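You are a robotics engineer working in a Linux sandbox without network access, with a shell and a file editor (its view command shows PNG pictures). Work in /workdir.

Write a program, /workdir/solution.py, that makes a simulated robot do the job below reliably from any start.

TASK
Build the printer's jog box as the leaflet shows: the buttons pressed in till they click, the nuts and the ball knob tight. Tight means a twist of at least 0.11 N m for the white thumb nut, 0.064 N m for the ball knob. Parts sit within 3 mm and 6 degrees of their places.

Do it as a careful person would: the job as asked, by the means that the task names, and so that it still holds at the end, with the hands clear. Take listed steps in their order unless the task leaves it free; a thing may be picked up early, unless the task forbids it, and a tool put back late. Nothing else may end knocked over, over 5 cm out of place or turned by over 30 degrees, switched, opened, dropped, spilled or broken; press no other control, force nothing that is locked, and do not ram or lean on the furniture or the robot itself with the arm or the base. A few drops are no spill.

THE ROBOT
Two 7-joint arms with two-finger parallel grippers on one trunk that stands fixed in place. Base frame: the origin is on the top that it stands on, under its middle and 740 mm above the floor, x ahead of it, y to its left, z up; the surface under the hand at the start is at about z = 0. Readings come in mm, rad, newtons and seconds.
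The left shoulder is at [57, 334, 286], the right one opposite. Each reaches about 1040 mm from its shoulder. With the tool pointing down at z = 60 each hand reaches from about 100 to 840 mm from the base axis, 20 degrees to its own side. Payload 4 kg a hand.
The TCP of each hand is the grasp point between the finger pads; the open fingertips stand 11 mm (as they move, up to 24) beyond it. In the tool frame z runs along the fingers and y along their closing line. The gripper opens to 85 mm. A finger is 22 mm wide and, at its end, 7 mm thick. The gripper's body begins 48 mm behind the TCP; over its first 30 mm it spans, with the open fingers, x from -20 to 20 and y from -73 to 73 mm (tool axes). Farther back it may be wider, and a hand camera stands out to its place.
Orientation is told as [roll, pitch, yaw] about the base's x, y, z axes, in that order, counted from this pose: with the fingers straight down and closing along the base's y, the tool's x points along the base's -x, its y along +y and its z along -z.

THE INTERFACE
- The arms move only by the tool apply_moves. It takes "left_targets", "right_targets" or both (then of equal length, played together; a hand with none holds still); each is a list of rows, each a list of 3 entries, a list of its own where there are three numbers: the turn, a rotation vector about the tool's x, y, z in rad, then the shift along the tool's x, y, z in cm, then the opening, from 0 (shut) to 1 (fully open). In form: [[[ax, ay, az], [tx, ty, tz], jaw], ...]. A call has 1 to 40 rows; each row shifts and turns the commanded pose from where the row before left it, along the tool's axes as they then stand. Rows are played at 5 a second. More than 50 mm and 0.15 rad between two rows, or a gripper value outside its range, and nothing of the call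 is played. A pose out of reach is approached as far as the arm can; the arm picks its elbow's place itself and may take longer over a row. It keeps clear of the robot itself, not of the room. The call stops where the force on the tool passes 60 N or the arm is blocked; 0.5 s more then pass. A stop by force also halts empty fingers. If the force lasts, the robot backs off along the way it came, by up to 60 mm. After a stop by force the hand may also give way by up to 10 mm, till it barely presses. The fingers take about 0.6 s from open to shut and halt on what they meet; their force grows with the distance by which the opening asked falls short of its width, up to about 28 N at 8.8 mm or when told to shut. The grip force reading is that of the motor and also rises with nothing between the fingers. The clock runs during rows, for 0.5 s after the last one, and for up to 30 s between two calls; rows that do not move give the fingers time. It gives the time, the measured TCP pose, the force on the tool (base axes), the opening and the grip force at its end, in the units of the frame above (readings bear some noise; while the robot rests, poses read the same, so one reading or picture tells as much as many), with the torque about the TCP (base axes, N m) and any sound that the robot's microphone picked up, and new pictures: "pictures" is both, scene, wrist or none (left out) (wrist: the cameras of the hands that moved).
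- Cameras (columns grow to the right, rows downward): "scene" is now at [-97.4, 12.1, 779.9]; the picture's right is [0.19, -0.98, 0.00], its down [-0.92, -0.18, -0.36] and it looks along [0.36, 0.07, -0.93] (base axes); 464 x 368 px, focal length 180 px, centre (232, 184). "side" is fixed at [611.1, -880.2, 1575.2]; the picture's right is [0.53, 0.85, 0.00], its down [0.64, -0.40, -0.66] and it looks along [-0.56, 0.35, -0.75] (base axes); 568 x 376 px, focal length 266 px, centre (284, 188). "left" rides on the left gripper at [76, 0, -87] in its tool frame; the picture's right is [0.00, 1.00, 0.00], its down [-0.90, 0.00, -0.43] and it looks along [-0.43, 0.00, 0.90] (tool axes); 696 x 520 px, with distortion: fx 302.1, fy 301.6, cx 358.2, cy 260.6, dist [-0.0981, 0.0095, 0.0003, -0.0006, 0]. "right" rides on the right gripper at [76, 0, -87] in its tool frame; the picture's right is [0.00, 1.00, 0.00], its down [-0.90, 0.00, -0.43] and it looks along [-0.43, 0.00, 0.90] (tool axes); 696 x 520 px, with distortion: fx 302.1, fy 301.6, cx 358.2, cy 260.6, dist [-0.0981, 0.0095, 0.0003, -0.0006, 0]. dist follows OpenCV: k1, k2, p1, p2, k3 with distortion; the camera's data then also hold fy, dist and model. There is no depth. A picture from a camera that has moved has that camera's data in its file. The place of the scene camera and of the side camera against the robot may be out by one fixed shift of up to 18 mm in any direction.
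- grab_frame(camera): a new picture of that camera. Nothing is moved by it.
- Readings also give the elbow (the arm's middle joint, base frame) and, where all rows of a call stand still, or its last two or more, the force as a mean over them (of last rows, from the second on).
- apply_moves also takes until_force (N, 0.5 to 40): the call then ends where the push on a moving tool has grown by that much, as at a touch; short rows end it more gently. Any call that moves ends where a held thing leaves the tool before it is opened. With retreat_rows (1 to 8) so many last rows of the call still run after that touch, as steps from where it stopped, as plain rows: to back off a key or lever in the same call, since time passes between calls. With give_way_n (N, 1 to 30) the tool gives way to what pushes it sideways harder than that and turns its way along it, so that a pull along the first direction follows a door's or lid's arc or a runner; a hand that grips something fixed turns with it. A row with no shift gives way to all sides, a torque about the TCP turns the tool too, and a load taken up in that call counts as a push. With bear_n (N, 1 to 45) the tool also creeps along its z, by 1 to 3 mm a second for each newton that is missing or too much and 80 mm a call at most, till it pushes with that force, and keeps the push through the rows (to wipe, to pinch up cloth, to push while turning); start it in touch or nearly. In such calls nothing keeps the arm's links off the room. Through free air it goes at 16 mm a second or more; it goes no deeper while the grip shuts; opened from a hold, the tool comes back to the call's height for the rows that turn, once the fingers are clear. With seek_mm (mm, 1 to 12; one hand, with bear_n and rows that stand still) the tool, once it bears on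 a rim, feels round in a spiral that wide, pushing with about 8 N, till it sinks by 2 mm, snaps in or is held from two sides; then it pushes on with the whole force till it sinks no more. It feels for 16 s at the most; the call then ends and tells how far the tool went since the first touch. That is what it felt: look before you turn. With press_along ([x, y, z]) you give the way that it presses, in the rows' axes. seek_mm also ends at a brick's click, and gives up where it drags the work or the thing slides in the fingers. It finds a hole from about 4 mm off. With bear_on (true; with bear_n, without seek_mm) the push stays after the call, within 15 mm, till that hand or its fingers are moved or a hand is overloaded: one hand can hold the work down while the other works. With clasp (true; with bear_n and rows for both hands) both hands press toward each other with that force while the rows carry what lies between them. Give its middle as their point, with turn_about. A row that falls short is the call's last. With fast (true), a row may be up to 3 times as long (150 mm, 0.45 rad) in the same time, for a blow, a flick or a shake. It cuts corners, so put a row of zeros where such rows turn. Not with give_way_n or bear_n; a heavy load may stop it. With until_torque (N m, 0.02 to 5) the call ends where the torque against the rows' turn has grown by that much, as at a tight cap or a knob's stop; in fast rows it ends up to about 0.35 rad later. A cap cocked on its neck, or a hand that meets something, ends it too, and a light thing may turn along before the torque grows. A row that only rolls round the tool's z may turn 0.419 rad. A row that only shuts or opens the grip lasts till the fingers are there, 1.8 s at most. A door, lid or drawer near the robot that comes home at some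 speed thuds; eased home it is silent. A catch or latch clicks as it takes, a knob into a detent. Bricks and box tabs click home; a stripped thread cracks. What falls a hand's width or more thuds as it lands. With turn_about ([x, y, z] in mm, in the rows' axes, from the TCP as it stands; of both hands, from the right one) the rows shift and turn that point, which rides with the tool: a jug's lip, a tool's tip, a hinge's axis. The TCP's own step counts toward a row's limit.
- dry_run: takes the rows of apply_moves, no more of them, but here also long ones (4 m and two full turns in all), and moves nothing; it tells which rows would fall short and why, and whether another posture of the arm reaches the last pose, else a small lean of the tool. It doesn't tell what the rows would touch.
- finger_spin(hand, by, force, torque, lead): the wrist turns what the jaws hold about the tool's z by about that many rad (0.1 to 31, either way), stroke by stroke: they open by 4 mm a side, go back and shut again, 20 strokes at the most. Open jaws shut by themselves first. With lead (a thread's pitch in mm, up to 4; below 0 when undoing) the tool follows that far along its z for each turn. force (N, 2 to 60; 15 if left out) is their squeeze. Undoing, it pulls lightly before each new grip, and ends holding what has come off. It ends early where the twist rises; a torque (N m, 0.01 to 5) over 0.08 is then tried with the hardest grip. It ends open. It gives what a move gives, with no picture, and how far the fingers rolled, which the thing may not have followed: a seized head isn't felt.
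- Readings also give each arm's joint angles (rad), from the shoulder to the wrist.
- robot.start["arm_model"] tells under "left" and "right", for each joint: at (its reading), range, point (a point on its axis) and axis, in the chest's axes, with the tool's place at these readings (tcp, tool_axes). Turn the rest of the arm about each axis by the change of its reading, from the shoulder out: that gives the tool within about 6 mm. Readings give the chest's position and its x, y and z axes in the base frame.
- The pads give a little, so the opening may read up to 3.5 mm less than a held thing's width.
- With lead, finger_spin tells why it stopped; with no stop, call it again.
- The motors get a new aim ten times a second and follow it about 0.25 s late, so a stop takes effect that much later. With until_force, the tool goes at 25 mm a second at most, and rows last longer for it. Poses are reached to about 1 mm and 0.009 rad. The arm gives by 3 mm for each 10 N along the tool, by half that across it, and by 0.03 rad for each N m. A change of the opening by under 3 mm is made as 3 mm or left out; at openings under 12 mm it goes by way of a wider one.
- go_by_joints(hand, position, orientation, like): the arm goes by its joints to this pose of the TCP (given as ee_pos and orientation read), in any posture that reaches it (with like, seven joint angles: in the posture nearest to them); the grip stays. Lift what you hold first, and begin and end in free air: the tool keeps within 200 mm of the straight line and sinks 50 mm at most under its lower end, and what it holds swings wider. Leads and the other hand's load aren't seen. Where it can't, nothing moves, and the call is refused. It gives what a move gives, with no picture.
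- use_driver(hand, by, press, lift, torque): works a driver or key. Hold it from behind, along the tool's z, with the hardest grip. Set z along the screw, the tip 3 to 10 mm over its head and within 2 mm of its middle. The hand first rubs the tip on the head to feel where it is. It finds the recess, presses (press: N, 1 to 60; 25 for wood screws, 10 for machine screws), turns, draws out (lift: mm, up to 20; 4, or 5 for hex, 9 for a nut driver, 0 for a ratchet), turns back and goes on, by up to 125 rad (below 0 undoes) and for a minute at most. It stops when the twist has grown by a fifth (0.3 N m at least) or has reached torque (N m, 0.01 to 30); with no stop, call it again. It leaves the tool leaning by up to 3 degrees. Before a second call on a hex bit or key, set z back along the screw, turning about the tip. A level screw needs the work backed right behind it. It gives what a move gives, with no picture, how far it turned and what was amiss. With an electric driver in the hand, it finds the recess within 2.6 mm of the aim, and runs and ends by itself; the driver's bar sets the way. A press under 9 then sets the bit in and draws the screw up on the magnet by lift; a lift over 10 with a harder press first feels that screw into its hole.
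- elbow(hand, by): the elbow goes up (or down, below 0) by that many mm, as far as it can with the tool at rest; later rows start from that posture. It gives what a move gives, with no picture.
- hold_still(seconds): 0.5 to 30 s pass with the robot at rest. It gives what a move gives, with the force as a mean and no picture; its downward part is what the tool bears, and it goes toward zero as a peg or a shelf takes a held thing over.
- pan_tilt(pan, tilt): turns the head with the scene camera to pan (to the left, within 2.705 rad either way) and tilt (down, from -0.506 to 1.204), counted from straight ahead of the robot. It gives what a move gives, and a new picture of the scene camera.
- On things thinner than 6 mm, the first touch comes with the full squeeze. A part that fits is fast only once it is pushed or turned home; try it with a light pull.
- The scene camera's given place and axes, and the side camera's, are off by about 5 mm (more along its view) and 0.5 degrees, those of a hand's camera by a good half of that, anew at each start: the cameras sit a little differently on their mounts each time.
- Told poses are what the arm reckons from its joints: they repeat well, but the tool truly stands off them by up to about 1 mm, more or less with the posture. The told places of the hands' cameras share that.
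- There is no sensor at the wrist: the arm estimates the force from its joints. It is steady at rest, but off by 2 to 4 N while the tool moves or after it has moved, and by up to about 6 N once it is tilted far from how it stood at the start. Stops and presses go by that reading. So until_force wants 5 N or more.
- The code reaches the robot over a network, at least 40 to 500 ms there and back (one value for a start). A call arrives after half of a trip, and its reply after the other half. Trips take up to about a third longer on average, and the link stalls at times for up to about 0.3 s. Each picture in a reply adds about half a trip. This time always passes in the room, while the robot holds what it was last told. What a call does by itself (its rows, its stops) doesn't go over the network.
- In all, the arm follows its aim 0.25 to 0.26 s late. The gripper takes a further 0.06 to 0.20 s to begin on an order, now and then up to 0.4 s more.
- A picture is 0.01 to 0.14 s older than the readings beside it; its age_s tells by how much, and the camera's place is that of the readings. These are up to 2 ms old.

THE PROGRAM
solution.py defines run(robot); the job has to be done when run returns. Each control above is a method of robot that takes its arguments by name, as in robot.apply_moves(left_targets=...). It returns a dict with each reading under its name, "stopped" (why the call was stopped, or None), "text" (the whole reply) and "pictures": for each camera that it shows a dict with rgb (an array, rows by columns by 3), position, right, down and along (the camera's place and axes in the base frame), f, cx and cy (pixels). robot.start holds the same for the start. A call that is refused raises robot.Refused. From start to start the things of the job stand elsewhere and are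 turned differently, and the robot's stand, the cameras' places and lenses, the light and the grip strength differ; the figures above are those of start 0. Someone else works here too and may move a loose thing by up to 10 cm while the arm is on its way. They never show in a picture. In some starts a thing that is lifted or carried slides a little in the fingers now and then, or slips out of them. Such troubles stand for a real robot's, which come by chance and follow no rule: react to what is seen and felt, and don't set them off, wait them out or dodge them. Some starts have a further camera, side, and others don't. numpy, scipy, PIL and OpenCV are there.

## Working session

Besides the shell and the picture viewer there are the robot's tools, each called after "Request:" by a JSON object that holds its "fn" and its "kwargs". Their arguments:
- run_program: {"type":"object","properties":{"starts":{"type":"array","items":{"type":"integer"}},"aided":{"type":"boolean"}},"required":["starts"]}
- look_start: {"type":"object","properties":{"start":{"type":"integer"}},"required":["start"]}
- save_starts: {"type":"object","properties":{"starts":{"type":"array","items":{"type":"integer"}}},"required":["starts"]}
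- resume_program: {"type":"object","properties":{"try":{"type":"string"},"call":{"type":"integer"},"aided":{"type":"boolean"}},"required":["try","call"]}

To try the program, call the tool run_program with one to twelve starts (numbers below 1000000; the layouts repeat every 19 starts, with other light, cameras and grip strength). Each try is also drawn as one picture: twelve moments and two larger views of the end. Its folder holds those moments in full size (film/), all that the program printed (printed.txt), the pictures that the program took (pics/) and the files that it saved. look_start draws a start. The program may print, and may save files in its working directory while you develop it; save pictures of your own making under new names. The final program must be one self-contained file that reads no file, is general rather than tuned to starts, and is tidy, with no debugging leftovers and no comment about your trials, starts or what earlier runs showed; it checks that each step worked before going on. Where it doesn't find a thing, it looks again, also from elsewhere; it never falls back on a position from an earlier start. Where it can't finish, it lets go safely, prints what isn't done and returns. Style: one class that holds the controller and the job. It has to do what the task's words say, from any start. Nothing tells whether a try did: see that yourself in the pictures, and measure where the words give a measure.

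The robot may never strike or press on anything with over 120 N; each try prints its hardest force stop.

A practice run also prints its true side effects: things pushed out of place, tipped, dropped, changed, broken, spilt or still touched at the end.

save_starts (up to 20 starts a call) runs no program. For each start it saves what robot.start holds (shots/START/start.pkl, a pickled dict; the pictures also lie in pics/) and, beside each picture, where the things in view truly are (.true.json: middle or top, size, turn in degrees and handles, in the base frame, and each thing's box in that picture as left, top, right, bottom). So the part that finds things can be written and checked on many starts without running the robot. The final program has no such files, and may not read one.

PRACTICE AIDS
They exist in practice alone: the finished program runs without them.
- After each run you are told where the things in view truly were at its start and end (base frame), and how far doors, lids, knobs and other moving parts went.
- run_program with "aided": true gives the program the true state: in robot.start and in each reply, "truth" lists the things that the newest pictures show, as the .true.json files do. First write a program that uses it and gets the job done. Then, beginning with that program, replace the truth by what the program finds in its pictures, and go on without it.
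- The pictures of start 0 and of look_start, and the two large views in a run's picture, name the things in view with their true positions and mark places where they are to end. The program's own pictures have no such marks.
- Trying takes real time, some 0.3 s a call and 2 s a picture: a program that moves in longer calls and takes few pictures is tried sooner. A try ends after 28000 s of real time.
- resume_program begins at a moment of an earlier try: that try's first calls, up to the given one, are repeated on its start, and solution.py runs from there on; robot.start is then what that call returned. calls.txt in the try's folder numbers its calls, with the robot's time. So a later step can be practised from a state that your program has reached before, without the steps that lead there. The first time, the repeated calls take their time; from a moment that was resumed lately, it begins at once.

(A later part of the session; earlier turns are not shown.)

```bash
cd /workdir; cat src/e_planning.py
```

```text
# ---------------------------------------------------------------- reach and room

SIDES = {'left': 1, 'right': -1}
DOWN = np.diag([-1.0, 1.0, -1.0])
UPPER_ARM, FOREARM, WRIST = 421.0, 314.0, 310.0
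CELL, MAP_CORNER, MAP_SIZE = 2.0, np.array([-300, -900]), np.array([650, 900])
COLUMNS = [(60, 330, 52), (60, -330, 52), (0, 0, 40), (-50, 0, 30)]


def shoulder(hand):
    return np.array([60.0, 330 * SIDES[hand], 286])


def downward(yaw, pitch=0.0):
    """Tool axes with the fingers down; a positive pitch raises the camera."""
    return turn(np.multiply.outer(yaw, Z)) @ turn(np.multiply.outer(pitch, Y)) @ DOWN


def lean(tools):
    return np.pi - tilt(tools)


def posture(hand, tools):
    """With the elbow up and a little out: the angle of the last joint, and a cost that soars near the arm's limits."""
    x, y, z = np.moveaxis(tools[..., :3, :3], -1, 0)
    span = tools[..., :3, 3] - WRIST * z - shoulder(hand)
    length, way = norm(span)[..., None], unit(span)
    along = np.minimum((length ** 2 + UPPER_ARM ** 2 - FOREARM ** 2) / (2 * length), UPPER_ARM)
    forearm = unit(span - way * along - unit(Z - way * way[..., 2:]) * np.sqrt(UPPER_ARM ** 2 - along ** 2))
    hinge, level = np.cross(forearm, z), unit(np.cross(Z, way))
    hinge = hinge * np.sign((hinge * level).sum(-1, keepdims=True)) + 0.3 * level
    roll = wrap(SIDES[hand] * np.arctan2(-(hinge * x).sum(-1), -(hinge * y).sum(-1)) - 0.4)
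    bend = np.arccos(np.clip((forearm * z).sum(-1), -1, 1))
    excess = np.array([(285 - length[..., 0]) / 15, (length[..., 0] - 650) / 25, (230 - norm(span[..., :2])) / 20,
                       -span[..., 0] / 40, (bend - 1.7) / 0.12, (abs(roll) - 2.2) / 0.35])
    strain = (np.maximum(excess, 0) ** 2).sum(0)
    return roll, np.where(strain < 6, strain, np.inf)


def cells(points):
    index = np.clip(np.round((points[..., :2] - MAP_CORNER) / CELL).astype(int), 0, MAP_SIZE - 1)
    return index[..., 0], index[..., 1]


def relief(things):
    """Map of the greatest height of the things at each place."""
    heights = np.zeros(MAP_SIZE, np.float32)
    for thing in things:
        rows, columns = (np.arange(index.min(), index.max() + 1)
                         for index in cells(carry(thing.pose, thing.body.corners)))
        grid = np.stack(np.meshgrid(rows, columns, [0], indexing='ij'), -1).reshape(-1, 3)
        starts = carry(invert(thing.pose), grid * CELL + [*MAP_CORNER, 0])
        enter, leave = ray_depths(thing.body.solids, starts, thing.pose[2:3, :3])
        np.maximum.at(heights, (grid[:, 0], grid[:, 1]), np.where(enter < leave, leave, 0).max(0))
    return heights


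def widened(heights, margin):
    """The map with everything grown sideways, and with the robot's own columns in it."""
    size = 2 * int(margin / CELL) + 1
    heights = cv2.dilate(heights, np.ones((size, size), np.uint8))
    for x, y, radius in COLUMNS:
        row, column = cells(np.array([x, y]))
        cv2.circle(heights, (int(column), int(row)), int(radius / CELL), 800, -1)
    return heights


def gaps(tools, probes, *maps):
    """For each map and tool pose, how high the lowest probe stands over it."""
    found = []
    for first in range(0, len(tools), 200):
        points = carry(tools[first:first + 200], probes)
        index = cells(points)
        found.append([(points[..., 2] - heights[index]).min(1) for heights in maps])
    return np.concatenate(found, axis=1)


def crowding(tools, probes, heights):
    """A cost that grows as the hand comes near things."""
    short = gaps(tools, probes, *(widened(heights, margin) for margin in (2, 6, 14))) < 0.5
    return np.where(short[0], np.inf, 2.0 * short[1] + 0.5 * short[2])


def drawn_out(pose):
    """The pose moved from beside the arms' feet toward the open middle of the table."""
    way = ([380, 0, 0] - pose[:3, 3]) * [1, 1, 0]
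    return nudge(pose, unit(way) * np.clip(300 - pose[0, 3], 0, norm(way)))


def sweep(hand, stops, roll):
    """Poses by way of these stops that keep the wrist off the shoulder and the last joint in range."""
    start, goal = stops[:2]
    share = np.linspace(0, 1, 60)[:, None]
    leans = [swing(-Z, pose[:3, 2]) for pose in (start, goal)]
    yaws = [heading(turn(-leaning) @ -pose[:3, 0]) for leaning, pose in zip(leans, (start, goal))]
    leanings = turn(leans[0] + share * (leans[1] - leans[0]))
    places = start[:3, 3] + share * (goal - start)[:3, 3]
    out = (places + WRIST * leanings[..., 2] - shoulder(hand)) * [1, 1, 0]
    least = np.linspace(*np.minimum(norm(out[[0, -1]]), 300), len(share))
    places += unit(out) * np.maximum(least - norm(out), 0)[:, None]

    def path(laps):
        spins = yaws[0] + share[:, 0] * (wrap(yaws[1] - yaws[0]) + 2 * np.pi * laps)
        return frame(places, leanings @ downward(spins))

    def last_roll(tools):
        return np.unwrap(np.r_[roll, posture(hand, tools)[0]])[-1]

    best = min(map(path, (0, -1, 1)), key=lambda tools: abs(last_roll(tools)))
    return np.r_[best, sweep(hand, stops[1:], last_roll(best))] if len(stops) > 2 else best


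def candidates(tools, costs, most, groups=0):
    """Indices of tool poses, cheapest first; those of a group that are much like an earlier one are put off."""
    groups = np.broadcast_to(groups, len(tools))
    for _ in range(most):
        if not np.isfinite(costs).any():
            return
        index = costs.argmin()
        yield index
        apart = norm((tools - tools[index]) * [1, 1, 1, 1 / 300]).max(1)
        costs = costs + 3 * np.maximum(1 - apart / 0.5, 0) * (groups == groups[index])
        costs[index] = np.inf


def paced(path, stride, eased=True):
    """A pose for each row along a path, with a gentle start and end."""
    path = np.asarray(path)
    axes = Rotation.from_matrix(path[:, :3, :3])
    effort = np.maximum(norm(np.diff(path[:, :3, 3], axis=0)) / stride, (axes[1:] * axes[:-1].inv()).magnitude() / 0.14)
    clock = np.r_[0, np.cumsum(effort + 1e-6)]
    beats = np.ones(int(np.ceil(clock[-1])))
    if eased and clock[-1] > 0.3:
        beats = np.r_[0.4, beats[1:], 0.45, 0.15]
    times = np.minimum(np.cumsum(beats) / beats.sum(), 1) * clock[-1]
    places = np.stack([np.interp(times, clock, column) for column in path[:, :3, 3].T], -1)
    return list(frame(places, Slerp(clock, axes)(times).as_matrix()))


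# ---------------------------------------------------------------- holding and fitting the parts

def handling(paint, radius, width, tips, band, entry, home, top, length=0, spins=24, at=(0, 0), force=8, torque=None,
             lying=np.pi / 2):
    """How a kind of part is found, held and fitted.

    It shows as a patch of this paint and radius. The pads meet it, width apart, over this band of
    height and this length to either side, the fingertips standing tips over its underside. In the
    case's frame it can catch at the height entry and ends at the height home; top is its own height
    where it is pressed.
    """
    return Record(**{**locals(), 'spins': np.arange(spins) * 2 * np.pi / spins + (np.pi / 2 if at[0] else 0)})


KINDS = {
    'joystick': handling('black', 24, 42, 17, (0, 28), RIB_TOP, CASE_FLOOR, 78, length=15, spins=4),
    'radio': handling('red', 16, 26, 4.5, (0, 9), RIB_TOP, CASE_FLOOR, 13, length=16, spins=2),
    'battery': handling('teal', 20, 34, 5.5, (5, 12), RIB_TOP, CASE_FLOOR, 17, length=14, spins=2),
    'panel': handling('blue', 80, 14.6, 8, (5, 25), STUD_TOP, CASE_RIM, 5, length=20, spins=2, at=(55.6, 0)),
    'nut': handling('white', 12, 23.4, 3, (3, 13.6), STUD_TOP, PANEL_TOP, 14, torque=0.155),
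    'stop button': handling('red', 15, 30.8, 16, (29, 37.5), PANEL_TOP, 32.7, 40.5, force=30, lying=1.45),
    'collar': handling('black', 14, 32, 2, (0, 8), 76, PANEL_TOP, 12),
    'ball': handling('orange', 16, 33.6, 6, (12, 17), SHAFT_TOP, 76, 31.2, torque=0.09, lying=None),
    **{paint + ' button': handling(paint, 14, 28, 11.5, (18.5, 23.3), PANEL_TOP, 32.7, 28.6, force=30, lying=1.46)
       for paint in ('white', 'green', 'yellow', 'black')}}
STEPS = ([(kind, 0, y) for kind, (y, _, _) in BAYS.items()] + [('panel', 0, 0)] + [('nut', x, y) for x, y in STUDS]
         + HOLES + [(kind, 0, BAYS['joystick'][0]) for kind in ('collar', 'ball')])


def plain_grips(how):
    """Tool poses in a part's own frame, straight from above."""
    return frame((*how.at, how.tips + fingertip(how.width)), downward(how.spins))


def leaning_grips(how):
    """Tool poses in a part's own frame, from all sides, with how far inside the pads' rim they meet it."""
    spin, pitch, aside, depth = np.array(list(itertools.product(
        how.spins, np.radians(np.arange(-150, 151, 10)), (-6, 0, 6), np.arange(-4, 15, 2)))).T
    tip, middle = fingertip(how.width), np.mean(how.band)
    grips = frame((0, 0, middle), downward(spin, pitch)) @ frame(np.c_[aside, 0 * aside, depth - tip])
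    along, up = (values.ravel() for values in np.meshgrid(np.linspace(-1, 1, 7) * how.length, np.linspace(*how.band, 5)))
    met = frame(axes=turn(np.outer(spin, Z)))
    x, _, z = np.moveaxis(carry(invert(grips) @ met, np.c_[along, 0 * along, up]), -1, 0)
    hold = np.minimum(11 - abs(x), tip - z).max(1)
    return grips[hold > 3], hold[hold > 3]


def turning_grips(how, pose, axes):
    """Grips by which a part can be taken as it lies and set down with these axes, and a cost for each."""
    grips, hold = leaning_grips(how)
    starts, ends = pose @ grips, frame(axes=axes) @ grips
    usable = np.all([lean(tools) < np.where(tools[:, 2, 0] > 0, 1.1, 0.8) for tools in (starts, ends)], 0)
    costs = 0.5 * np.maximum(8 - hold, 0) + 2 * lean(ends) ** 2 + 6 * abs(starts[:, 2, 1])
    usable &= abs(starts[:, 2, 1]) < 0.5
    return grips[usable], costs[usable]


def sightings(place, distance):
    """Tool poses whose camera has a place in the part of its picture that the fingers leave free."""
    yaw, pitch, ray, scale = np.array(list(itertools.product(
        np.arange(16) * np.pi / 8, (0, -0.4, 0.4), range(5), (1, 1.35)))).T
    rays = unit(np.array([[-0.2, 0.62, 1], [-0.2, -0.62, 1], [-0.5, 0, 1], [0.1, 0.3, 1], [0.1, -0.3, 1]]))
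    offsets = EYE + rays[ray.astype(int)] * (distance * scale)[:, None]
    return frame(place, downward(yaw, pitch)) @ frame(-offsets)
```

```bash
cd /workdir; sed -n 1,350p src/f_job.py
```

```text
# ---------------------------------------------------------------- the job

# Where the left hand looks at the table from: x, y, yaw, pitch. The right hand mirrors it.
STATIONS = ([(440, 210, 0.5, 0), (260, 170, 1.57, -0.1), (300, 280, 3.1, -0.1), (340, 370, 4.4, -0.2)],
            [(300, 520, 4.6, 0), (450, 400, 2.0, 0), (450, 120, 1.2, 0), (330, 20, 3.1, -0.1), (200, 100, 3.3, -0.2)])
# Where a part that catches is tried next: along the pads, along the closing line, and turned.
PECKS = [(0, 0, 0), (0.7, 0, 0), (-0.7, 0, 0), (0, 0.7, 0), (0, -0.7, 0), (1.2, 0.3, 0.012), (-1.2, -0.3, -0.012),
         (0.4, -0.4, -0.02), (-0.4, 0.4, 0.02)]
SETBACKS = (RuntimeError, ValueError, IndexError)


class JogBoxBuilder:
    """Drives one arm at a time, keeps track of what stands where, and goes through the leaflet's steps.

    A thing is a record of kind, body and pose. A held part also has a grip, the tool's pose in its
    frame, and a fitted one a seat, its pose in the case's frame. Setbacks are raised as RuntimeError.
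    """

    def __init__(self, robot):
        self.robot, self.readings = robot, robot.start
        self.shapes = kit_shapes()
        self.hand, self.held = 'right', None
        self.opening = dict.fromkeys(SIDES, OPEN)
        self.mounts, self.gains = dict.fromkeys(SIDES, np.zeros(6)), {}
        self.board = self.leaflet = self.case = None
        self.loose, self.fitted, self.blanks = [], [], []

    # ------------------------------------------------------------ readings and plain moves

    def tool(self):
        axes = Rotation.from_euler('xyz', self.readings[self.hand + '_orientation']).as_matrix()
        return frame(self.readings[self.hand + '_ee_pos'], axes @ DOWN)

    def width(self):
        return self.readings[self.hand + '_grip_width']

    def call(self, control, **arguments):
        try:
            return getattr(self.robot, control)(**arguments)
        except self.robot.Refused as refusal:
            raise RuntimeError(f'{control} was refused: {refusal}') from refusal

    def targets(self, poses):
        steps = invert(np.array([self.tool()] + poses[:-1])) @ poses
        return [[turn_between(frame(), step).tolist(), (step[:3, 3] / 10).tolist(), self.opening[self.hand] / OPEN]
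                for step in steps]

    def play(self, poses, **options):
        """Plays a row for each pose. Only a call with options is meant to be stopped."""
        rows = self.targets(poses)
        for first in range(0, len(rows), 40):
            self.readings = self.call('apply_moves', **{self.hand + '_targets': rows[first:first + 40]}, **options)
            if self.held and (self.width() < KINDS[self.held.kind].width - 6 or 'left the tool' in self.readings['text']):
                self.held.pose = self.held_pose()
                self.held = None
                raise RuntimeError('the part slipped out of the fingers')
            if self.readings['stopped']:
                break
        if not options and (self.readings['stopped'] or norm((self.tool() - poses[-1])[:3, 3]) > 12):
            raise RuntimeError(self.readings['stopped'] or 'the arm fell short')

    def move(self, goal, stride=20, **options):
        self.play(paced([self.tool(), goal], stride, eased=not options), **options)

    def back_off(self, distance):
        self.move(self.tool() @ frame(-distance * Z))

    def settle(self, goal, points=np.zeros((1, 3))):
        """Corrects the tool till these points of its frame stand where the goal has them."""
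        self.move(goal)
        for _ in range(4):
            tool = self.tool()
            miss = carry(goal, points) - carry(tool, points)
            if norm(miss * [1, 1, 0.4]).max() < 0.35:
                break
            spin = turn_between(tool, goal) * (len(points) > 1)
            self.play([nudge(tool, 0.7 * miss.mean(0), 0.7 * spin, points.mean(0))])

    def lower(self, depth, force=6, stride=1.2):
        """Goes straight down till it meets something; gives how far it got."""
        start = self.tool()
        self.move(nudge(start, -depth * Z), stride, until_force=force)
        return (start - self.tool())[2, 3]

    def set_opening(self, opening):
        self.opening[self.hand] = min(opening, OPEN)
        self.play([self.tool()])

    # ------------------------------------------------------------ getting about

    def things(self, but=None):
        everything = [self.board, self.leaflet, self.case] + self.loose + self.fitted
        return [thing for thing in everything if thing and thing is not but and thing is not self.held]

    def held_pose(self):
        return self.tool() @ invert(self.held.grip)

    def effort(self, hand, tools):
        """Cost of taking a hand to each of these poses."""
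        roll, strain = posture(hand, tools)
        rolled = abs(roll - self.readings[hand + '_joint angles'][6])
        distance = norm(tools[:, :3, 3] - self.readings[hand + '_ee_pos'])
        return strain + 0.35 * rolled + distance / 400 + lean(tools) ** 2 + (hand != self.hand)

    def use(self, hand):
        if hand != self.hand:
            self.park()
            self.hand = hand

    def park(self):
        self.opening[self.hand] = OPEN
        self.travel_to_best(frame((330, 560 * SIDES[self.hand], 260), downward(YAWS)))

    def travel(self, goal, beyond=()):
        """Goes to a pose over all that is in the way; tells whether the arm can, and can go on beyond it."""
        start = self.tool()
        probes = hand_probes(self.width(), max(self.opening[self.hand], self.width()) if self.held else OPEN)
        if self.held:
            probes = np.r_[probes, carry(invert(self.held.grip), self.held.body.skin.spots)]
        heights = widened(np.maximum(relief(self.things()), 45), 20)
        for stops in ([start, goal], [start, drawn_out(start), drawn_out(goal), goal]):
            across = sweep(self.hand, stops, self.readings[self.hand + '_joint angles'][6])
            lift = 15 - gaps(across, probes, heights)[0]
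            level = (across[:, 2, 3] + lift)[lift > 0].max(initial=0)
            across[:, 2, 3] = np.maximum(across[:, 2, 3], level)
            legs = [([start, across[0]], 20), (across, 30 if self.held else 42), ([across[-1], goal], 20)]
            poses = sum((paced(path, stride) for path, stride in legs), [])
            if level < 400 and self.reaches(poses[::-(len(poses) // 36 + 1)][::-1] + list(beyond)):
                self.play(poses)
                return True
        return False

    def reaches(self, poses):
        return 'short' not in self.call('dry_run', **{self.hand + '_targets': self.targets(poses)})['text']

    def travel_to_best(self, goals, costs=0, beyond=None):
        """Goes to the cheapest of these poses that the arm can reach, if need be by way of free air; gives its index."""
        costs = costs + self.effort(self.hand, goals)
        for _ in range(2):
            for index in candidates(goals, costs, 10):
                if self.travel(goals[index], [] if beyond is None else [beyond[index]]):
                    return index
            self.travel(frame((380, 250 * SIDES[self.hand], 260), downward(np.pi)))
        raise RuntimeError('there is no way for the arm')

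    # ------------------------------------------------------------ looking

    def look(self):
        view = make_view(self.call('grab_frame', camera=self.hand)['pictures'][self.hand], self.hand, self.tool(), self.width())
        if self.hand in self.gains:
            adjust(view, self.mounts[self.hand], self.gains[self.hand])
        return view

    def unblocked(self, views, but=None):
        """The views with the other known things as blockers, and without the leaflet's drawings."""
        blockers = [(thing.body, thing.pose) for thing in self.things(but) if thing is not self.board]
        views = [changed(view, blockers=blockers, clear=view.clear.copy()) for view in views]
        for view in views:
            hide(view, self.leaflet.body.solids, self.leaflet.pose, 0)
            if self.board and not any(part.kind == 'panel' for part in self.loose):
                hide(view, self.board.body.solids[1:], self.board.pose, 1)
            if self.held:
                hide(view, self.held.body.solids, view.tool @ invert(self.held.grip), 4)
        return views

    def look_round(self, thing, count=2):
        """Close views of a thing from different sides."""
        place = carry(thing.pose, thing.body.middle)
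        tools = sightings(place, 160 + thing.body.radius)
        eyes = carry(tools, [EYE])[:, 0]
        rays = place + np.linspace(0.2, 1, 20)[:, None] * (eyes - place)[:, None]
        hidden = (rays[..., 2] < widened(relief(self.things(but=thing)), 14)[cells(rays)]).any(1)
        tight = gaps(tools, hand_probes(OPEN), widened(relief(self.things()), 20))[0] < 15
        costs = np.where(tight, np.inf, norm(eyes - place) / 30 + 8 * hidden)
        if not self.held:
            self.use(min(SIDES, key=lambda hand: (costs + self.effort(hand, tools)).min() + norm(place - shoulder(hand)) / 150))
            self.opening[self.hand] = OPEN
        views = []
        for _ in range(count):
            index = self.travel_to_best(tools, costs)
            views.append(self.look())
            costs = costs + 8 * np.maximum(1 - norm(unit(eyes - place) - unit(eyes[index] - place)), 0)
        return views

    def survey(self, stations):
        """Views of the whole table, from both hands."""
        views = []
        for hand in sorted(SIDES, key=lambda hand: hand != self.hand):
            self.use(hand)
            side, self.opening[hand] = SIDES[hand], OPEN
            for x, y, yaw, pitch in stations:
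                if self.travel(frame((x, side * y, 250), downward(side * yaw, pitch))):
                    views.append(self.look())
        return views

    def thing(self, kind, pose):
        return Record(kind=kind, body=self.shapes[kind], pose=pose)

    def take_stock(self):
        """Finds everything, and the true mounts of the cameras."""
        self.use('left')
        views = self.survey(STATIONS[0])
        for hand in SIDES:
            self.gains[hand] = white_balance([view for view in views if view.hand == hand])
        for view in views:
            adjust(view, self.mounts[view.hand], self.gains[view.hand])
        self.leaflet = self.thing('leaflet', find_flat(self.shapes['leaflet'], views, 0, range(420, 620, 40), range(-300, 350, 50)))
        self.find_case(views)
        panel = self.find_panel(views)
        for hand in ('right', 'left'):
            self.calibrate(hand)
        for view in views:
            view.pose = view.told @ offset(self.mounts[view.hand])
        bare = self.unblocked(views)
        for view, thing in itertools.product(bare, (self.case, panel)):
            hide(view, thing.body.solids, thing.pose, 2)
        x, y, _ = self.case.pose[:3, 3]
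        self.board = self.thing('board', find_flat(self.shapes['board'], bare, 0, x + np.arange(-80, 81, 40), y + np.arange(-80, 81, 40)))
        self.list_parts(views)

    def landmark(self):
        """The body that shows where the case stands, and its pose in the case's frame."""
        return next(((part.body, part.seat) for part in self.fitted if part.kind == 'panel'), (self.shapes['case'], frame()))

    def find_case(self, views=None):
        """Searches the table for the case, in these views or in new ones."""
        body, seat = self.landmark()
        views = self.unblocked(views or self.look_round(self.case, 3), but=self.case)
        for view in views:
            view.blockers = [blocker for blocker in view.blockers if blocker[0] is self.leaflet.body]
        pose = find_flat(body, views, BOARD_TOP + seat[2, 3], range(180, 500, 40), range(-300, 320, 40))
        self.case = self.thing('case', pose)
        self.set_case(pose)

    def set_case(self, pose):
        self.case.pose = frame((*pose[:2, 3], BOARD_TOP), turn(heading(pose[:3, 0]) * Z))
        for part in self.fitted:
            part.pose = self.case.pose @ part.seat

    def find_panel(self, views):
        body = self.shapes['panel']
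        heights = (REST_TOP, 5, BOARD_TOP + CASE_RIM) if any(part.kind == 'panel' for part in self.loose) else (REST_TOP,)
        poses = [find_flat(body, views, height, range(120, 600, 40), range(-400, 560, 40)) for height in heights]
        panel = self.thing('panel', max(poses, key=lambda pose: likeness(body, pose, views)))
        self.loose = [part for part in self.loose if part.kind != 'panel'] + [panel]
        return panel

    def calibrate(self, hand):
        """Turns the camera round over the case, and finds the mount for which all those views agree."""
        self.use(hand)
        place, views = self.case.pose[:3, 3], []
        rolls = np.array([-2.1, -0.7, 0.7, 2.1]) * (-1 if self.readings[hand + '_joint angles'][6] > 0 else 1)
        for roll, height in zip(rolls, (170, 120, 120, 170)):
            yaw = np.pi + heading(place - shoulder(hand)) - SIDES[hand] * roll
            if self.travel(frame(place + height * Z, downward(yaw))):
                views.append(self.look())

        def scene(numbers):
            pose = nudge(self.case.pose, numbers[6:9] * [1, 1, 0], numbers[8] * Z)
            return [(self.case.body, pose, changed(view, pose=view.told @ offset(numbers))) for view in views]

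        numbers = fit(scene, [3, 3, 3, 0.005, 0.005, 0.005, 4, 4, 0.03], (14, 10, 7, 5, 3, 2, 2), most=600)
        items = scene(numbers)
        if len(views) < 3 or edge_support(self.case.body, items[0][1], [view for _, _, view in items]) < 0.25:
            raise RuntimeError('the case was not made out')
        self.mounts[hand] = numbers[:6]
        self.set_case(items[0][1])

    def ground(self):
        """Map of the surfaces that a small part can rest on."""
        large = [thing for thing in self.things() if thing.kind in ('board', 'case', 'panel')]
        return cv2.morphologyEx(relief(large), cv2.MORPH_OPEN, np.ones((9, 9), np.uint8))

    def list_parts(self, views):
        """Makes the list of small parts that are still to be fitted anew from these views."""
        wanted = [kind for kind, _, _ in STEPS[len(self.fitted):] if kind != 'panel']
        self.loose = [part for part in self.loose if part.kind == 'panel']
        ground, views, found = self.ground(), self.unblocked(views), []
        for kind in sorted(set(wanted)):
            how, body = KINDS[kind], self.shapes[kind]
            places, strengths = blobs(views, how.paint, how.radius, ground + min(body.middle[2] + 3, 25))
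            for place, strength in zip(places[:10], strengths):
                showing = views_of(place, views)
                if showing:
                    pose = recognise(body, place, tipped([0, 0.3, np.pi / 2]), showing, ground, 0.15)
                    doubts = sum(norm((blank - place)[:2]) < 25 for blank in self.blanks)
                    score = likeness(body, pose, showing) * min(strength / 0.25, 1) / 2 ** doubts
                    found.append((score * (3 if kind == 'joystick' and score > 0.15 else 1), kind, pose))
        for score, kind, pose in sorted(found, key=lambda entry: -entry[0]):
            if score > 0.04 and kind in wanted and not self.taken(carry(pose, self.shapes[kind].middle)):
                wanted.remove(kind)
                self.loose.append(self.thing(kind, pose))

    def taken(self, place, but=None):
        """Whether a known part stands at a place."""
        covered = any(part.kind == 'panel' for part in self.fitted)
        return any(norm((carry(part.pose, part.body.middle) - place) * [1, 1, 0.5]) < KINDS[part.kind].radius + 6
                   for part in self.loose + self.fitted
                   if part is not but and part.kind != 'panel' and not (covered and part.kind in ('radio', 'battery')))

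    def examine(self, part):
        """Looks at a loose part closely and puts its kind and pose right; tells whether it is there."""
        if part.kind == 'panel':
            part.views = self.unblocked(self.look_round(part), but=part)
            part.pose = refine(part.body, part.pose, part.views, [4, 4, 2, 0.02, 0.02, 0.03], (10, 6, 4, 3, 2))
            return likeness(part.body, part.pose, part.views) > 0.25
        for count in (2, 3):
            views = self.unblocked(self.look_round(part, count), but=part)
            how, ground, expected = KINDS[part.kind], self.ground(), carry(part.pose, part.body.middle)
            places, strengths = blobs(views, how.paint, how.radius, ground + min(part.body.middle[2] + 3, 25))
            places = [expected] + [place for place in places[strengths > 0.12] if 15 < norm((place - expected)[:2]) < 140]
            rivals = {kind for kind, _, _ in STEPS[len(self.fitted):] if KINDS[kind].paint == how.paint} | {part.kind}
            best = 0.17, None, None
            for place in [place for place in places if not self.taken(place, but=part)][:4]:
                for kind in sorted(rivals):
                    pose, score = study(self.shapes[kind], KINDS[kind], place, ground, views)
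                    score *= 1 if place is expected else 0.85
                    if score > best[0] and not self.taken(carry(pose, self.shapes[kind].middle), but=part):
                        best = score, kind, pose
                if best[0] > 0.3:
                    break
            if best[1]:
                vars(part).update(vars(self.thing(*best[1:])), views=views)
                if best[0] > 0.23 and norm(carry(part.pose, part.body.middle) - expected) < 20:
                    return True
        return bool(best[1])

    def locate(self, kind):
        """A loose part of this kind, freshly looked at."""
        for search in range(4):
            alike = [part for part in self.loose if KINDS[part.kind].paint == KINDS[kind].paint]
            for part in sorted(alike, key=lambda part: (part.kind != kind, norm((part.pose - self.tool())[:3, 3]))):
                if not self.examine(part):
                    self.loose = [other for other in self.loose if other is not part]
                    self.blanks.append(part.pose[:3, 3])
                elif part.kind == kind:
                    return part
            if search < 3:
                self.search(kind, search)
        raise RuntimeError('the part is nowhere to be seen')

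    def search(self, kind, number):
        """Looks over the whole table again, from other places each time."""
        (self.find_panel if kind == 'panel' else self.list_parts)(self.survey(STATIONS[number % 2]))

    # ------------------------------------------------------------ picking up and putting down

    def pick(self, part, grips, costs, rests):
```

```bash
cd /workdir; sed -n 350,700p src/f_job.py
```

```text
    def pick(self, part, grips, costs, rests):
        """Takes a part by the cheapest grip with which it can be set down in one of the rests; tells if there is one."""
        how, heights, tools = KINDS[part.kind], relief(self.things(but=part)), part.pose @ grips
        ways = list(itertools.product(SIDES, (14, 7)))
        room = {spare: crowding(tools, hand_probes(how.width, how.width + spare), heights) + 14 / spare for _, spare in ways}
        costs = np.concatenate([costs + room[spare] + self.effort(hand, tools) for hand, spare in ways])
        probes, refusals = hand_probes(how.width + 7), 0
        for choice in candidates(np.tile(tools, (4, 1, 1)), costs, 150, np.repeat([0, 1], 2 * len(tools))):
            (hand, spare), index = ways[choice // len(tools)], choice % len(tools)
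            ends = rests @ grips[index]
            ends = ends[posture(hand, ends)[1] < 3]
            if refusals == 10 or not len(ends) or np.isinf(crowding(ends, probes, heights)).all():
                continue
            self.use(hand)
            self.opening[hand] = how.width + spare
            rise = (carry(invert(grips[index]), part.body.corners) @ -Z).max() + fingertip(how.width)
            if self.travel(tools[index] @ frame(-min(rise + 10, 50) * Z), beyond=[tools[index]]):
                self.grasp(part, grips[index])
                return True
            refusals += 1
        return False

    def grasp(self, part, grip):
        """From just over a part: makes sure that it is still there, goes down and closes on it."""
        how, views = KINDS[part.kind], self.unblocked([self.look()], but=part)
        spread = [2, 2, 0, 0, 0, 0.05] if tilt(part.pose) < 1e-3 else [2, 2, 2, 0.05, 0.05, 0.05]
        part.pose = refine(part.body, part.pose, part.views + 2 * views, spread)
        if edge_support(part.body, part.pose, views) < 0.28:
            raise RuntimeError('the part is no longer there')
        goal = part.pose @ grip
        self.settle(goal @ frame(-8 * Z), np.array([fingertip(how.width) * Z]))
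        self.move(goal, 3, until_force=8)
        if norm((self.tool() - goal)[:3, 3]) > 3:
            raise RuntimeError('the fingers met something on the way')
        self.set_opening(0)
        if not -4.5 < self.width() - how.width < 2.5:
            raise RuntimeError('the fingers did not close on the part')
        slip = (invert(goal) @ self.tool())[:3, 3] * [1, 0, 1]
        self.held, part.grip = part, grip @ frame(slip)
        self.move(nudge(self.tool(), 15 * Z), 8)

    def rests(self, part, axes=np.eye(3)):
        """Poses in which a part can be set down on the board, within easy reach, and a cost for each."""
        if part.kind == 'panel':
            return self.board.pose[None] @ frame((67, 250, REST_TOP)), np.zeros(1)
        spots = carry(self.board.pose, list(itertools.product(range(-110, 111, 22), range(-330, 331, 22), [BOARD_TOP])))
        free = (widened(relief(self.things(but=part)), 0) < BOARD_TOP + 1).astype(np.uint8)
        room = CELL * cv2.distanceTransform(free, cv2.DIST_L2, 3)[cells(spots)]
        handy = np.any([abs(norm((spots - shoulder(hand))[:, :2]) - 460) < 170 for hand in SIDES], 0)
        costs = np.where(handy & (room > 38), np.maximum(65 - room, 0) / 10 + norm(spots - part.pose[:3, 3]) / 200, np.inf)
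        best = np.argsort(costs)[:min(40, np.isfinite(costs).sum())]
        poses = centred(part.body, turn(np.outer(YAWS, Z)) @ axes, spots[best, None]).reshape(-1, 4, 4)
        return dropped(part.body, poses, self.ground()), np.repeat(costs[best], len(YAWS))

    def stand_up(self, part):
        """Sets a part that leans, lies or is hard to reach upright on the board, or at least nearer to that.

        An upturned part is laid on its side. One that cannot be turned where it lies is taken to where it can.
        """
        how = KINDS[part.kind]
        if not how.length:
            part.pose = frame(part.pose[:3, 3], turn(heading(part.pose[:3, 2]) * Z) @ turn(tilt(part.pose) * Y))
        lying = [turn(how.lying * way) for way in (Y, -Y, X, -X)[:2 + 2 * bool(how.length)]] if tilt(part.pose) > 0.7 else []
        for axes in [np.eye(3)] + lying:
            grips, costs = turning_grips(how, part.pose, axes)
            if len(grips) and self.pick(part, grips, costs, self.rests(part, axes)[0]):
                return self.put_down(axes)
        raise RuntimeError('there is no way to take hold of the part')

    def put_down(self, axes=np.eye(3)):
        """Sets the held part down on the board with these axes; if that is not upright, where it can be turned so."""
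        part, heights = self.held, relief(self.things())
        poses, costs = self.rests(part, axes)
        tools, probes = poses @ part.grip, hand_probes(self.width() + 7)
        costs = costs + crowding(nudge(tools, 2 * Z), probes, heights)
        if axes[2, 2] < 0.9:
            onward = [poses @ frame(part.body.middle, downward(spin) @ turn(pitch * Y)) @ frame(-18 * Z)
                      for spin, pitch in ((0, 0.75 * np.sign(axes[2, 0])), (np.pi, -0.75 * np.sign(axes[2, 0])))]
            costs = costs + np.min([crowding(nudge(tools, 8 * Z), probes, heights) + posture(hand, tools)[1]
                                    for tools in onward for hand in SIDES] + [np.full(len(poses), 20)], 0)
        index = self.travel_to_best(nudge(tools, 14 * Z), costs, beyond=tools)
        self.lower(self.tool()[2, 3] - tools[index, 2, 3] + 4, stride=2)
        self.release()
        self.back_off(45)

    def release(self):
        part, part.pose, self.held = self.held, self.held_pose(), None
        self.set_opening(self.width() + 8)

    def let_go(self):
        """After a setback: sets down what the hand holds, and draws the open hand back."""
        try:
            if self.held:
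                return self.put_down()
        except RuntimeError:
            if self.held:
                self.lower(self.tool()[2, 3], stride=4)
                self.release()
        self.set_opening(self.width() + 10)
        self.back_off(40)

    # ------------------------------------------------------------ fitting

    def seats(self, kind, x, y):
        """The poses in the case's frame in which a part is home, and the lowest to which the fingers can bring it."""
        how = KINDS[kind]
        spins = how.spins if kind != 'panel' else np.zeros(1)
        ledge = how.entry if how.entry in (RIB_TOP, PANEL_TOP) else 0
        return frame((x, y, how.home), turn(np.outer(spins, Z))), max(how.home, ledge - how.tips)

    def fetch(self, kind, x, y):
        """Gets a part of this kind into a hand, upright and held from above."""
        how, (seats, lowest) = KINDS[kind], self.seats(kind, x, y)
        for _ in range(4):
            part = self.locate(kind)
            grips, rests = plain_grips(how), nudge(self.case.pose @ seats, (lowest + 2 - how.home) * Z)
            if (kind == 'panel' or tilt(part.pose) < 1e-3) and self.pick(part, grips, 0, rests):
                return part
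            self.stand_up(part)
        raise RuntimeError('the part does not stay upright')

    def sight_part(self, view, reaches=(7, 5, 3, 2, 2)):
        """Finds how the held part sits in the fingers, in which it may have slid down."""
        part, how, level = self.held, KINDS[self.held.kind], view.tool @ frame(axes=DOWN)
        views, start = [changed(view, pose=invert(level) @ view.pose, blockers=[])], invert(level) @ self.held_pose()
        spread = [1.5, 0.5, 0.15, 0.004, 0.015, 0.025 * bool(how.length)]
        if part.kind == 'panel':
            spread = [1.5, 1.5, 2, 0.02, 0.02, 0.02]
        pose = refine(part.body, start, views, spread, reaches)
        best, spread[2] = 1.2 * edge_support(part.body, pose, views), 1.5
        for slide in np.arange(5, min(how.band[1] - how.tips - 2, 14), 4):
            slid = refine(part.body, nudge(start, -slide * Z), views, spread, (7, 5, 3, 2, 2))
            support = edge_support(part.body, slid, views)
            if support > best and (start - slid)[2, 3] > 3:
                best, pose = support, slid
        if tilt(pose) < 0.04 and part.kind != 'panel':
            pose = nudge(pose, spin=swing(pose[:3, 2], Z))
        part.grip = invert(level @ pose) @ view.tool
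        if tilt(pose) > 0.2:
            raise RuntimeError('the part has turned in the fingers')

    def sight_case(self, view, slack):
        """Finds the case, by its panel once that is on; gives its pose as this arm has it, or None if it has been moved."""
        view.blockers = [(other.body, self.held_pose() if other is self.held else other.pose) for other in self.fitted + self.loose]
        body, seat = self.landmark()
        guesses = [self.case.pose @ seat]
        if slack > 2:
            guesses.append(climb(body, guesses * 6, self.unblocked([view]), [slack, slack, 0, 0, 0, slack / 100], rounds=7, batch=96))
        poses = [refine(body, guess, [view], [slack, slack, 1, 0.003, 0.003, slack / 150], (10, 7, 5, 3, 2, 2), 400) for guess in guesses]
        supports = [edge_support(body, pose, [view]) for pose in poses]
        if max(supports) < 0.25:
            return None
        case = poses[np.argmax(supports)] @ invert(seat)
        self.set_case(case)
        return nudge(self.case.pose, (case - self.case.pose)[2, 3] * Z)

    def sight_shaft(self, view, case):
        """Where the joystick's shaft stands in the case's frame; it has some play in its bay."""
        joystick = next(part for part in self.fitted if part.kind == 'joystick')
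        return (invert(case) @ refine(joystick.body, case @ joystick.seat, [view], [0.7, 0.7, 0, 0, 0, 0]))[:2, 3]

    def approach(self, part, x, y):
        """Takes the held part high over its seat, looking at both on the way; gives the seat and the case's pose."""
        how = KINDS[part.kind]
        for _ in range(3):
            seats, lowest = self.seats(part.kind, x, y)
            tools = nudge(self.case.pose @ seats, (lowest + 2 - how.home) * Z) @ part.grip
            costs = crowding(tools, hand_probes(how.width + 8), relief(self.things()))
            aside = 90 * self.case.pose[:3, 0] if part.kind == 'panel' else 35 * tools[:, :3, 0]
            seat = seats[self.travel_to_best(nudge(tools, (SHAFT_TOP + 12 - lowest) * Z - aside), costs, beyond=tools)]
            view = self.look()
            self.sight_part(view)
            case = self.sight_case(view, 5)
            if case is not None:
                if part.kind in ('collar', 'ball'):
                    seat[:2, 3] = self.sight_shaft(view, case)
                self.move(nudge(case @ seat, (SHAFT_TOP + 12 - how.home) * Z) @ part.grip)
                return seat, case
            self.find_case()
        raise RuntimeError('the case was not made out')

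    def enter(self, part, seat, case):
        """Lowers the held part into its seat as far as the fingers can; where it catches, tries a little aside."""
        how, lowest = KINDS[part.kind], self.seats(part.kind, 0, 0)[1]
        feet = [(*stud, 0) for stud in STUDS] if part.kind == 'panel' else [(0, 0, 0)]

        def over(height, miss=np.zeros(6)):
            return nudge(case @ seat, self.tool()[:3, :3] @ miss[:3] + (height - how.home) * Z, miss[3:]) @ part.grip

        def height():
            return (invert(case) @ self.held_pose())[2, 3]

        self.move(over(how.entry + 14), 10, until_force=10)
        for x, y, spin in PECKS:
            self.move(over(how.entry + 5), 4)
            view = self.look()
            self.sight_part(view, (7, 5, 3, 2, 2) if how.length else (3, 2, 2))
            case = case if part.kind == 'panel' else self.sight_case(view, 1)
            if case is None:
                return False
            goal = over(how.entry + 3, np.array([x, y, 0, 0, 0, spin * (part.kind in BAYS)]) * (not how.torque))
            self.settle(goal, carry(invert(part.grip), feet))
            self.lower(height() + 3 - (how.entry - 2 if how.torque else lowest), stride=max(1.2, (how.entry - lowest) / 8))
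            if how.torque and norm((self.held_pose() - case @ seat)[:2, 3]) < 0.7 and abs(height() - how.entry + 1) < 2.5:
                return True
            if not how.torque and (x, y, spin) == PECKS[-1] and height() > how.entry - 2:
                self.play([self.tool()] * 2, bear_n=10, seek_mm=3)
            if not how.torque and height() < (how.entry + lowest) / 2:
                return True
            if part.kind != 'panel':
                part.grip = frame((height() - np.clip(height(), how.entry - 2, how.entry + 0.5)) * Z) @ part.grip
        self.move(nudge(self.tool(), 10 * Z))
        return False

    def insert(self, part, x, y):
        """Brings the held part into its seat, and lets go unless it is to be screwed."""
        for _ in range(2):
            seat, case = self.approach(part, x, y)
            if self.enter(part, seat, case):
                self.loose, part.seat = [other for other in self.loose if other is not part], seat
                self.fitted.append(part)
                if not KINDS[part.kind].torque:
                    self.release()
                self.held = None
                return self.set_case(self.case.pose)
        raise RuntimeError('the part does not go in')

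    def screw(self, part):
        """With the fingers round a nut or the ball: turns it till it is tight."""
        how, turned = KINDS[part.kind], 0.0
        for _ in range(7):
            self.readings = self.call('finger_spin', hand=self.hand, by=31, force=15, torque=how.torque, lead=1)
            self.opening[self.hand] = self.width()
            turned += abs(self.readings['fingers rolled'])
            case = self.sight_case(self.look(), 3)
            if 'torque asked for' in self.readings['text']:
                return
            if case is not None:
                height = max(how.entry - 1 - turned / (2 * np.pi), how.home) + how.tips + fingertip(how.width)
                axes = downward(heading(-self.tool()[:3, 0]))
                self.settle(frame(carry(case, (*part.seat[:2, 3], height)), axes), np.array([20 * Z]))
        raise RuntimeError('it does not get tight')

    def press(self, part):
        """Presses on a fitted part with the fingertips; gives how far it stands proud of its seat, and whether it clicked."""
        how = KINDS[part.kind]
        opening = 15 if part.kind == 'collar' else 0
        spot = carry(part.pose, (0, 0, how.top + fingertip(opening)))
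        self.move(nudge(self.tool(), max(spot[2] + 14 - self.tool()[2, 3], 0) * Z))
        self.set_opening(opening)
        self.move(frame(spot + 14 * Z, downward(heading(-self.tool()[:3, 0]))))
        self.lower(self.tool()[2, 3] - spot[2] + 3 + 0.4 * how.force, how.force, stride=2)
        proud, clicked = self.tool()[2, 3] - spot[2], 'heard' in self.readings['text']
        self.move(nudge(self.tool(), 25 * Z))
        return proud, clicked

    def fasten(self, part):
        """Screws or presses a part home, and checks by touch that it is."""
        how = KINDS[part.kind]
        if part.kind == 'panel':
            return self.back_off(35)
        if how.torque:
            self.screw(part)
        for _ in range(2):
            proud, clicked = self.press(part)
            if abs(proud) < 2 and (clicked or how.force < 20):
                return
        if not -2 < proud < 0.8:
            raise RuntimeError(f'it stands {proud:.1f} mm off its seat')

    def do_step(self, kind, x, y):
        done = len(self.fitted)
        for attempt in range(7):
            try:
                if attempt in (3, 5):
                    self.search(kind, attempt // 2)
                part = self.fetch(kind, x, y)
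                self.insert(part, x, y)
                return self.fasten(part)
            except SETBACKS as setback:
                print(f'{kind}: {setback}')
                self.loose, self.fitted = self.loose + self.fitted[done:], self.fitted[:done]
                self.let_go()
        raise RuntimeError(f'the {kind} could not be fitted')

    def put_back(self, home):
        """Screwing makes the box wander: slides it back by the panel's tab."""
        how, seat = KINDS['panel'], self.landmark()[1]
        ends = [(0, 100, 0), (0, -100, 0)]
        if not 1.5 < norm(carry(self.case.pose, ends) - carry(home, ends)).max() < 40:
            return
        grips = seat @ plain_grips(how)
        self.opening[self.hand] = how.width + 10
        costs = crowding(self.case.pose @ grips, hand_probes(how.width + 10), relief(self.things()))
        grip = grips[self.travel_to_best(nudge(self.case.pose @ grips, 45 * Z), costs)]
        case = self.sight_case(self.look(), 3)
        if case is not None:
            self.settle(nudge(case @ grip, 22 * Z))
            if self.lower(22, stride=3) > 19:
                self.set_opening(0)
                goal = nudge(home, (case - home)[2, 3] * Z) @ invert(case) @ self.tool()
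                self.move(goal, 2, until_force=20)
                self.set_opening(how.width + 10)
                self.set_case(home)
            self.back_off(45)

    def attempt(self, action, tries):
        for left in reversed(range(tries)):
            try:
                return action()
            except SETBACKS as setback:
                print(setback)
                if not left:
                    raise

    def build(self):
        try:
            self.attempt(self.take_stock, 3)
            home = self.case.pose
            for step in STEPS:
                self.do_step(*step)
            self.put_back(home)
        except SETBACKS as setback:
            print(f'Stopped, as {setback}. Not fitted:', ', '.join(kind for kind, _, _ in STEPS[len(self.fitted):]) or 'nothing')
        try:
            self.park()
        except SETBACKS as setback:
            print(f'The hand is not parked: {setback}')


def run(robot):
    JogBoxBuilder(robot).build()
```

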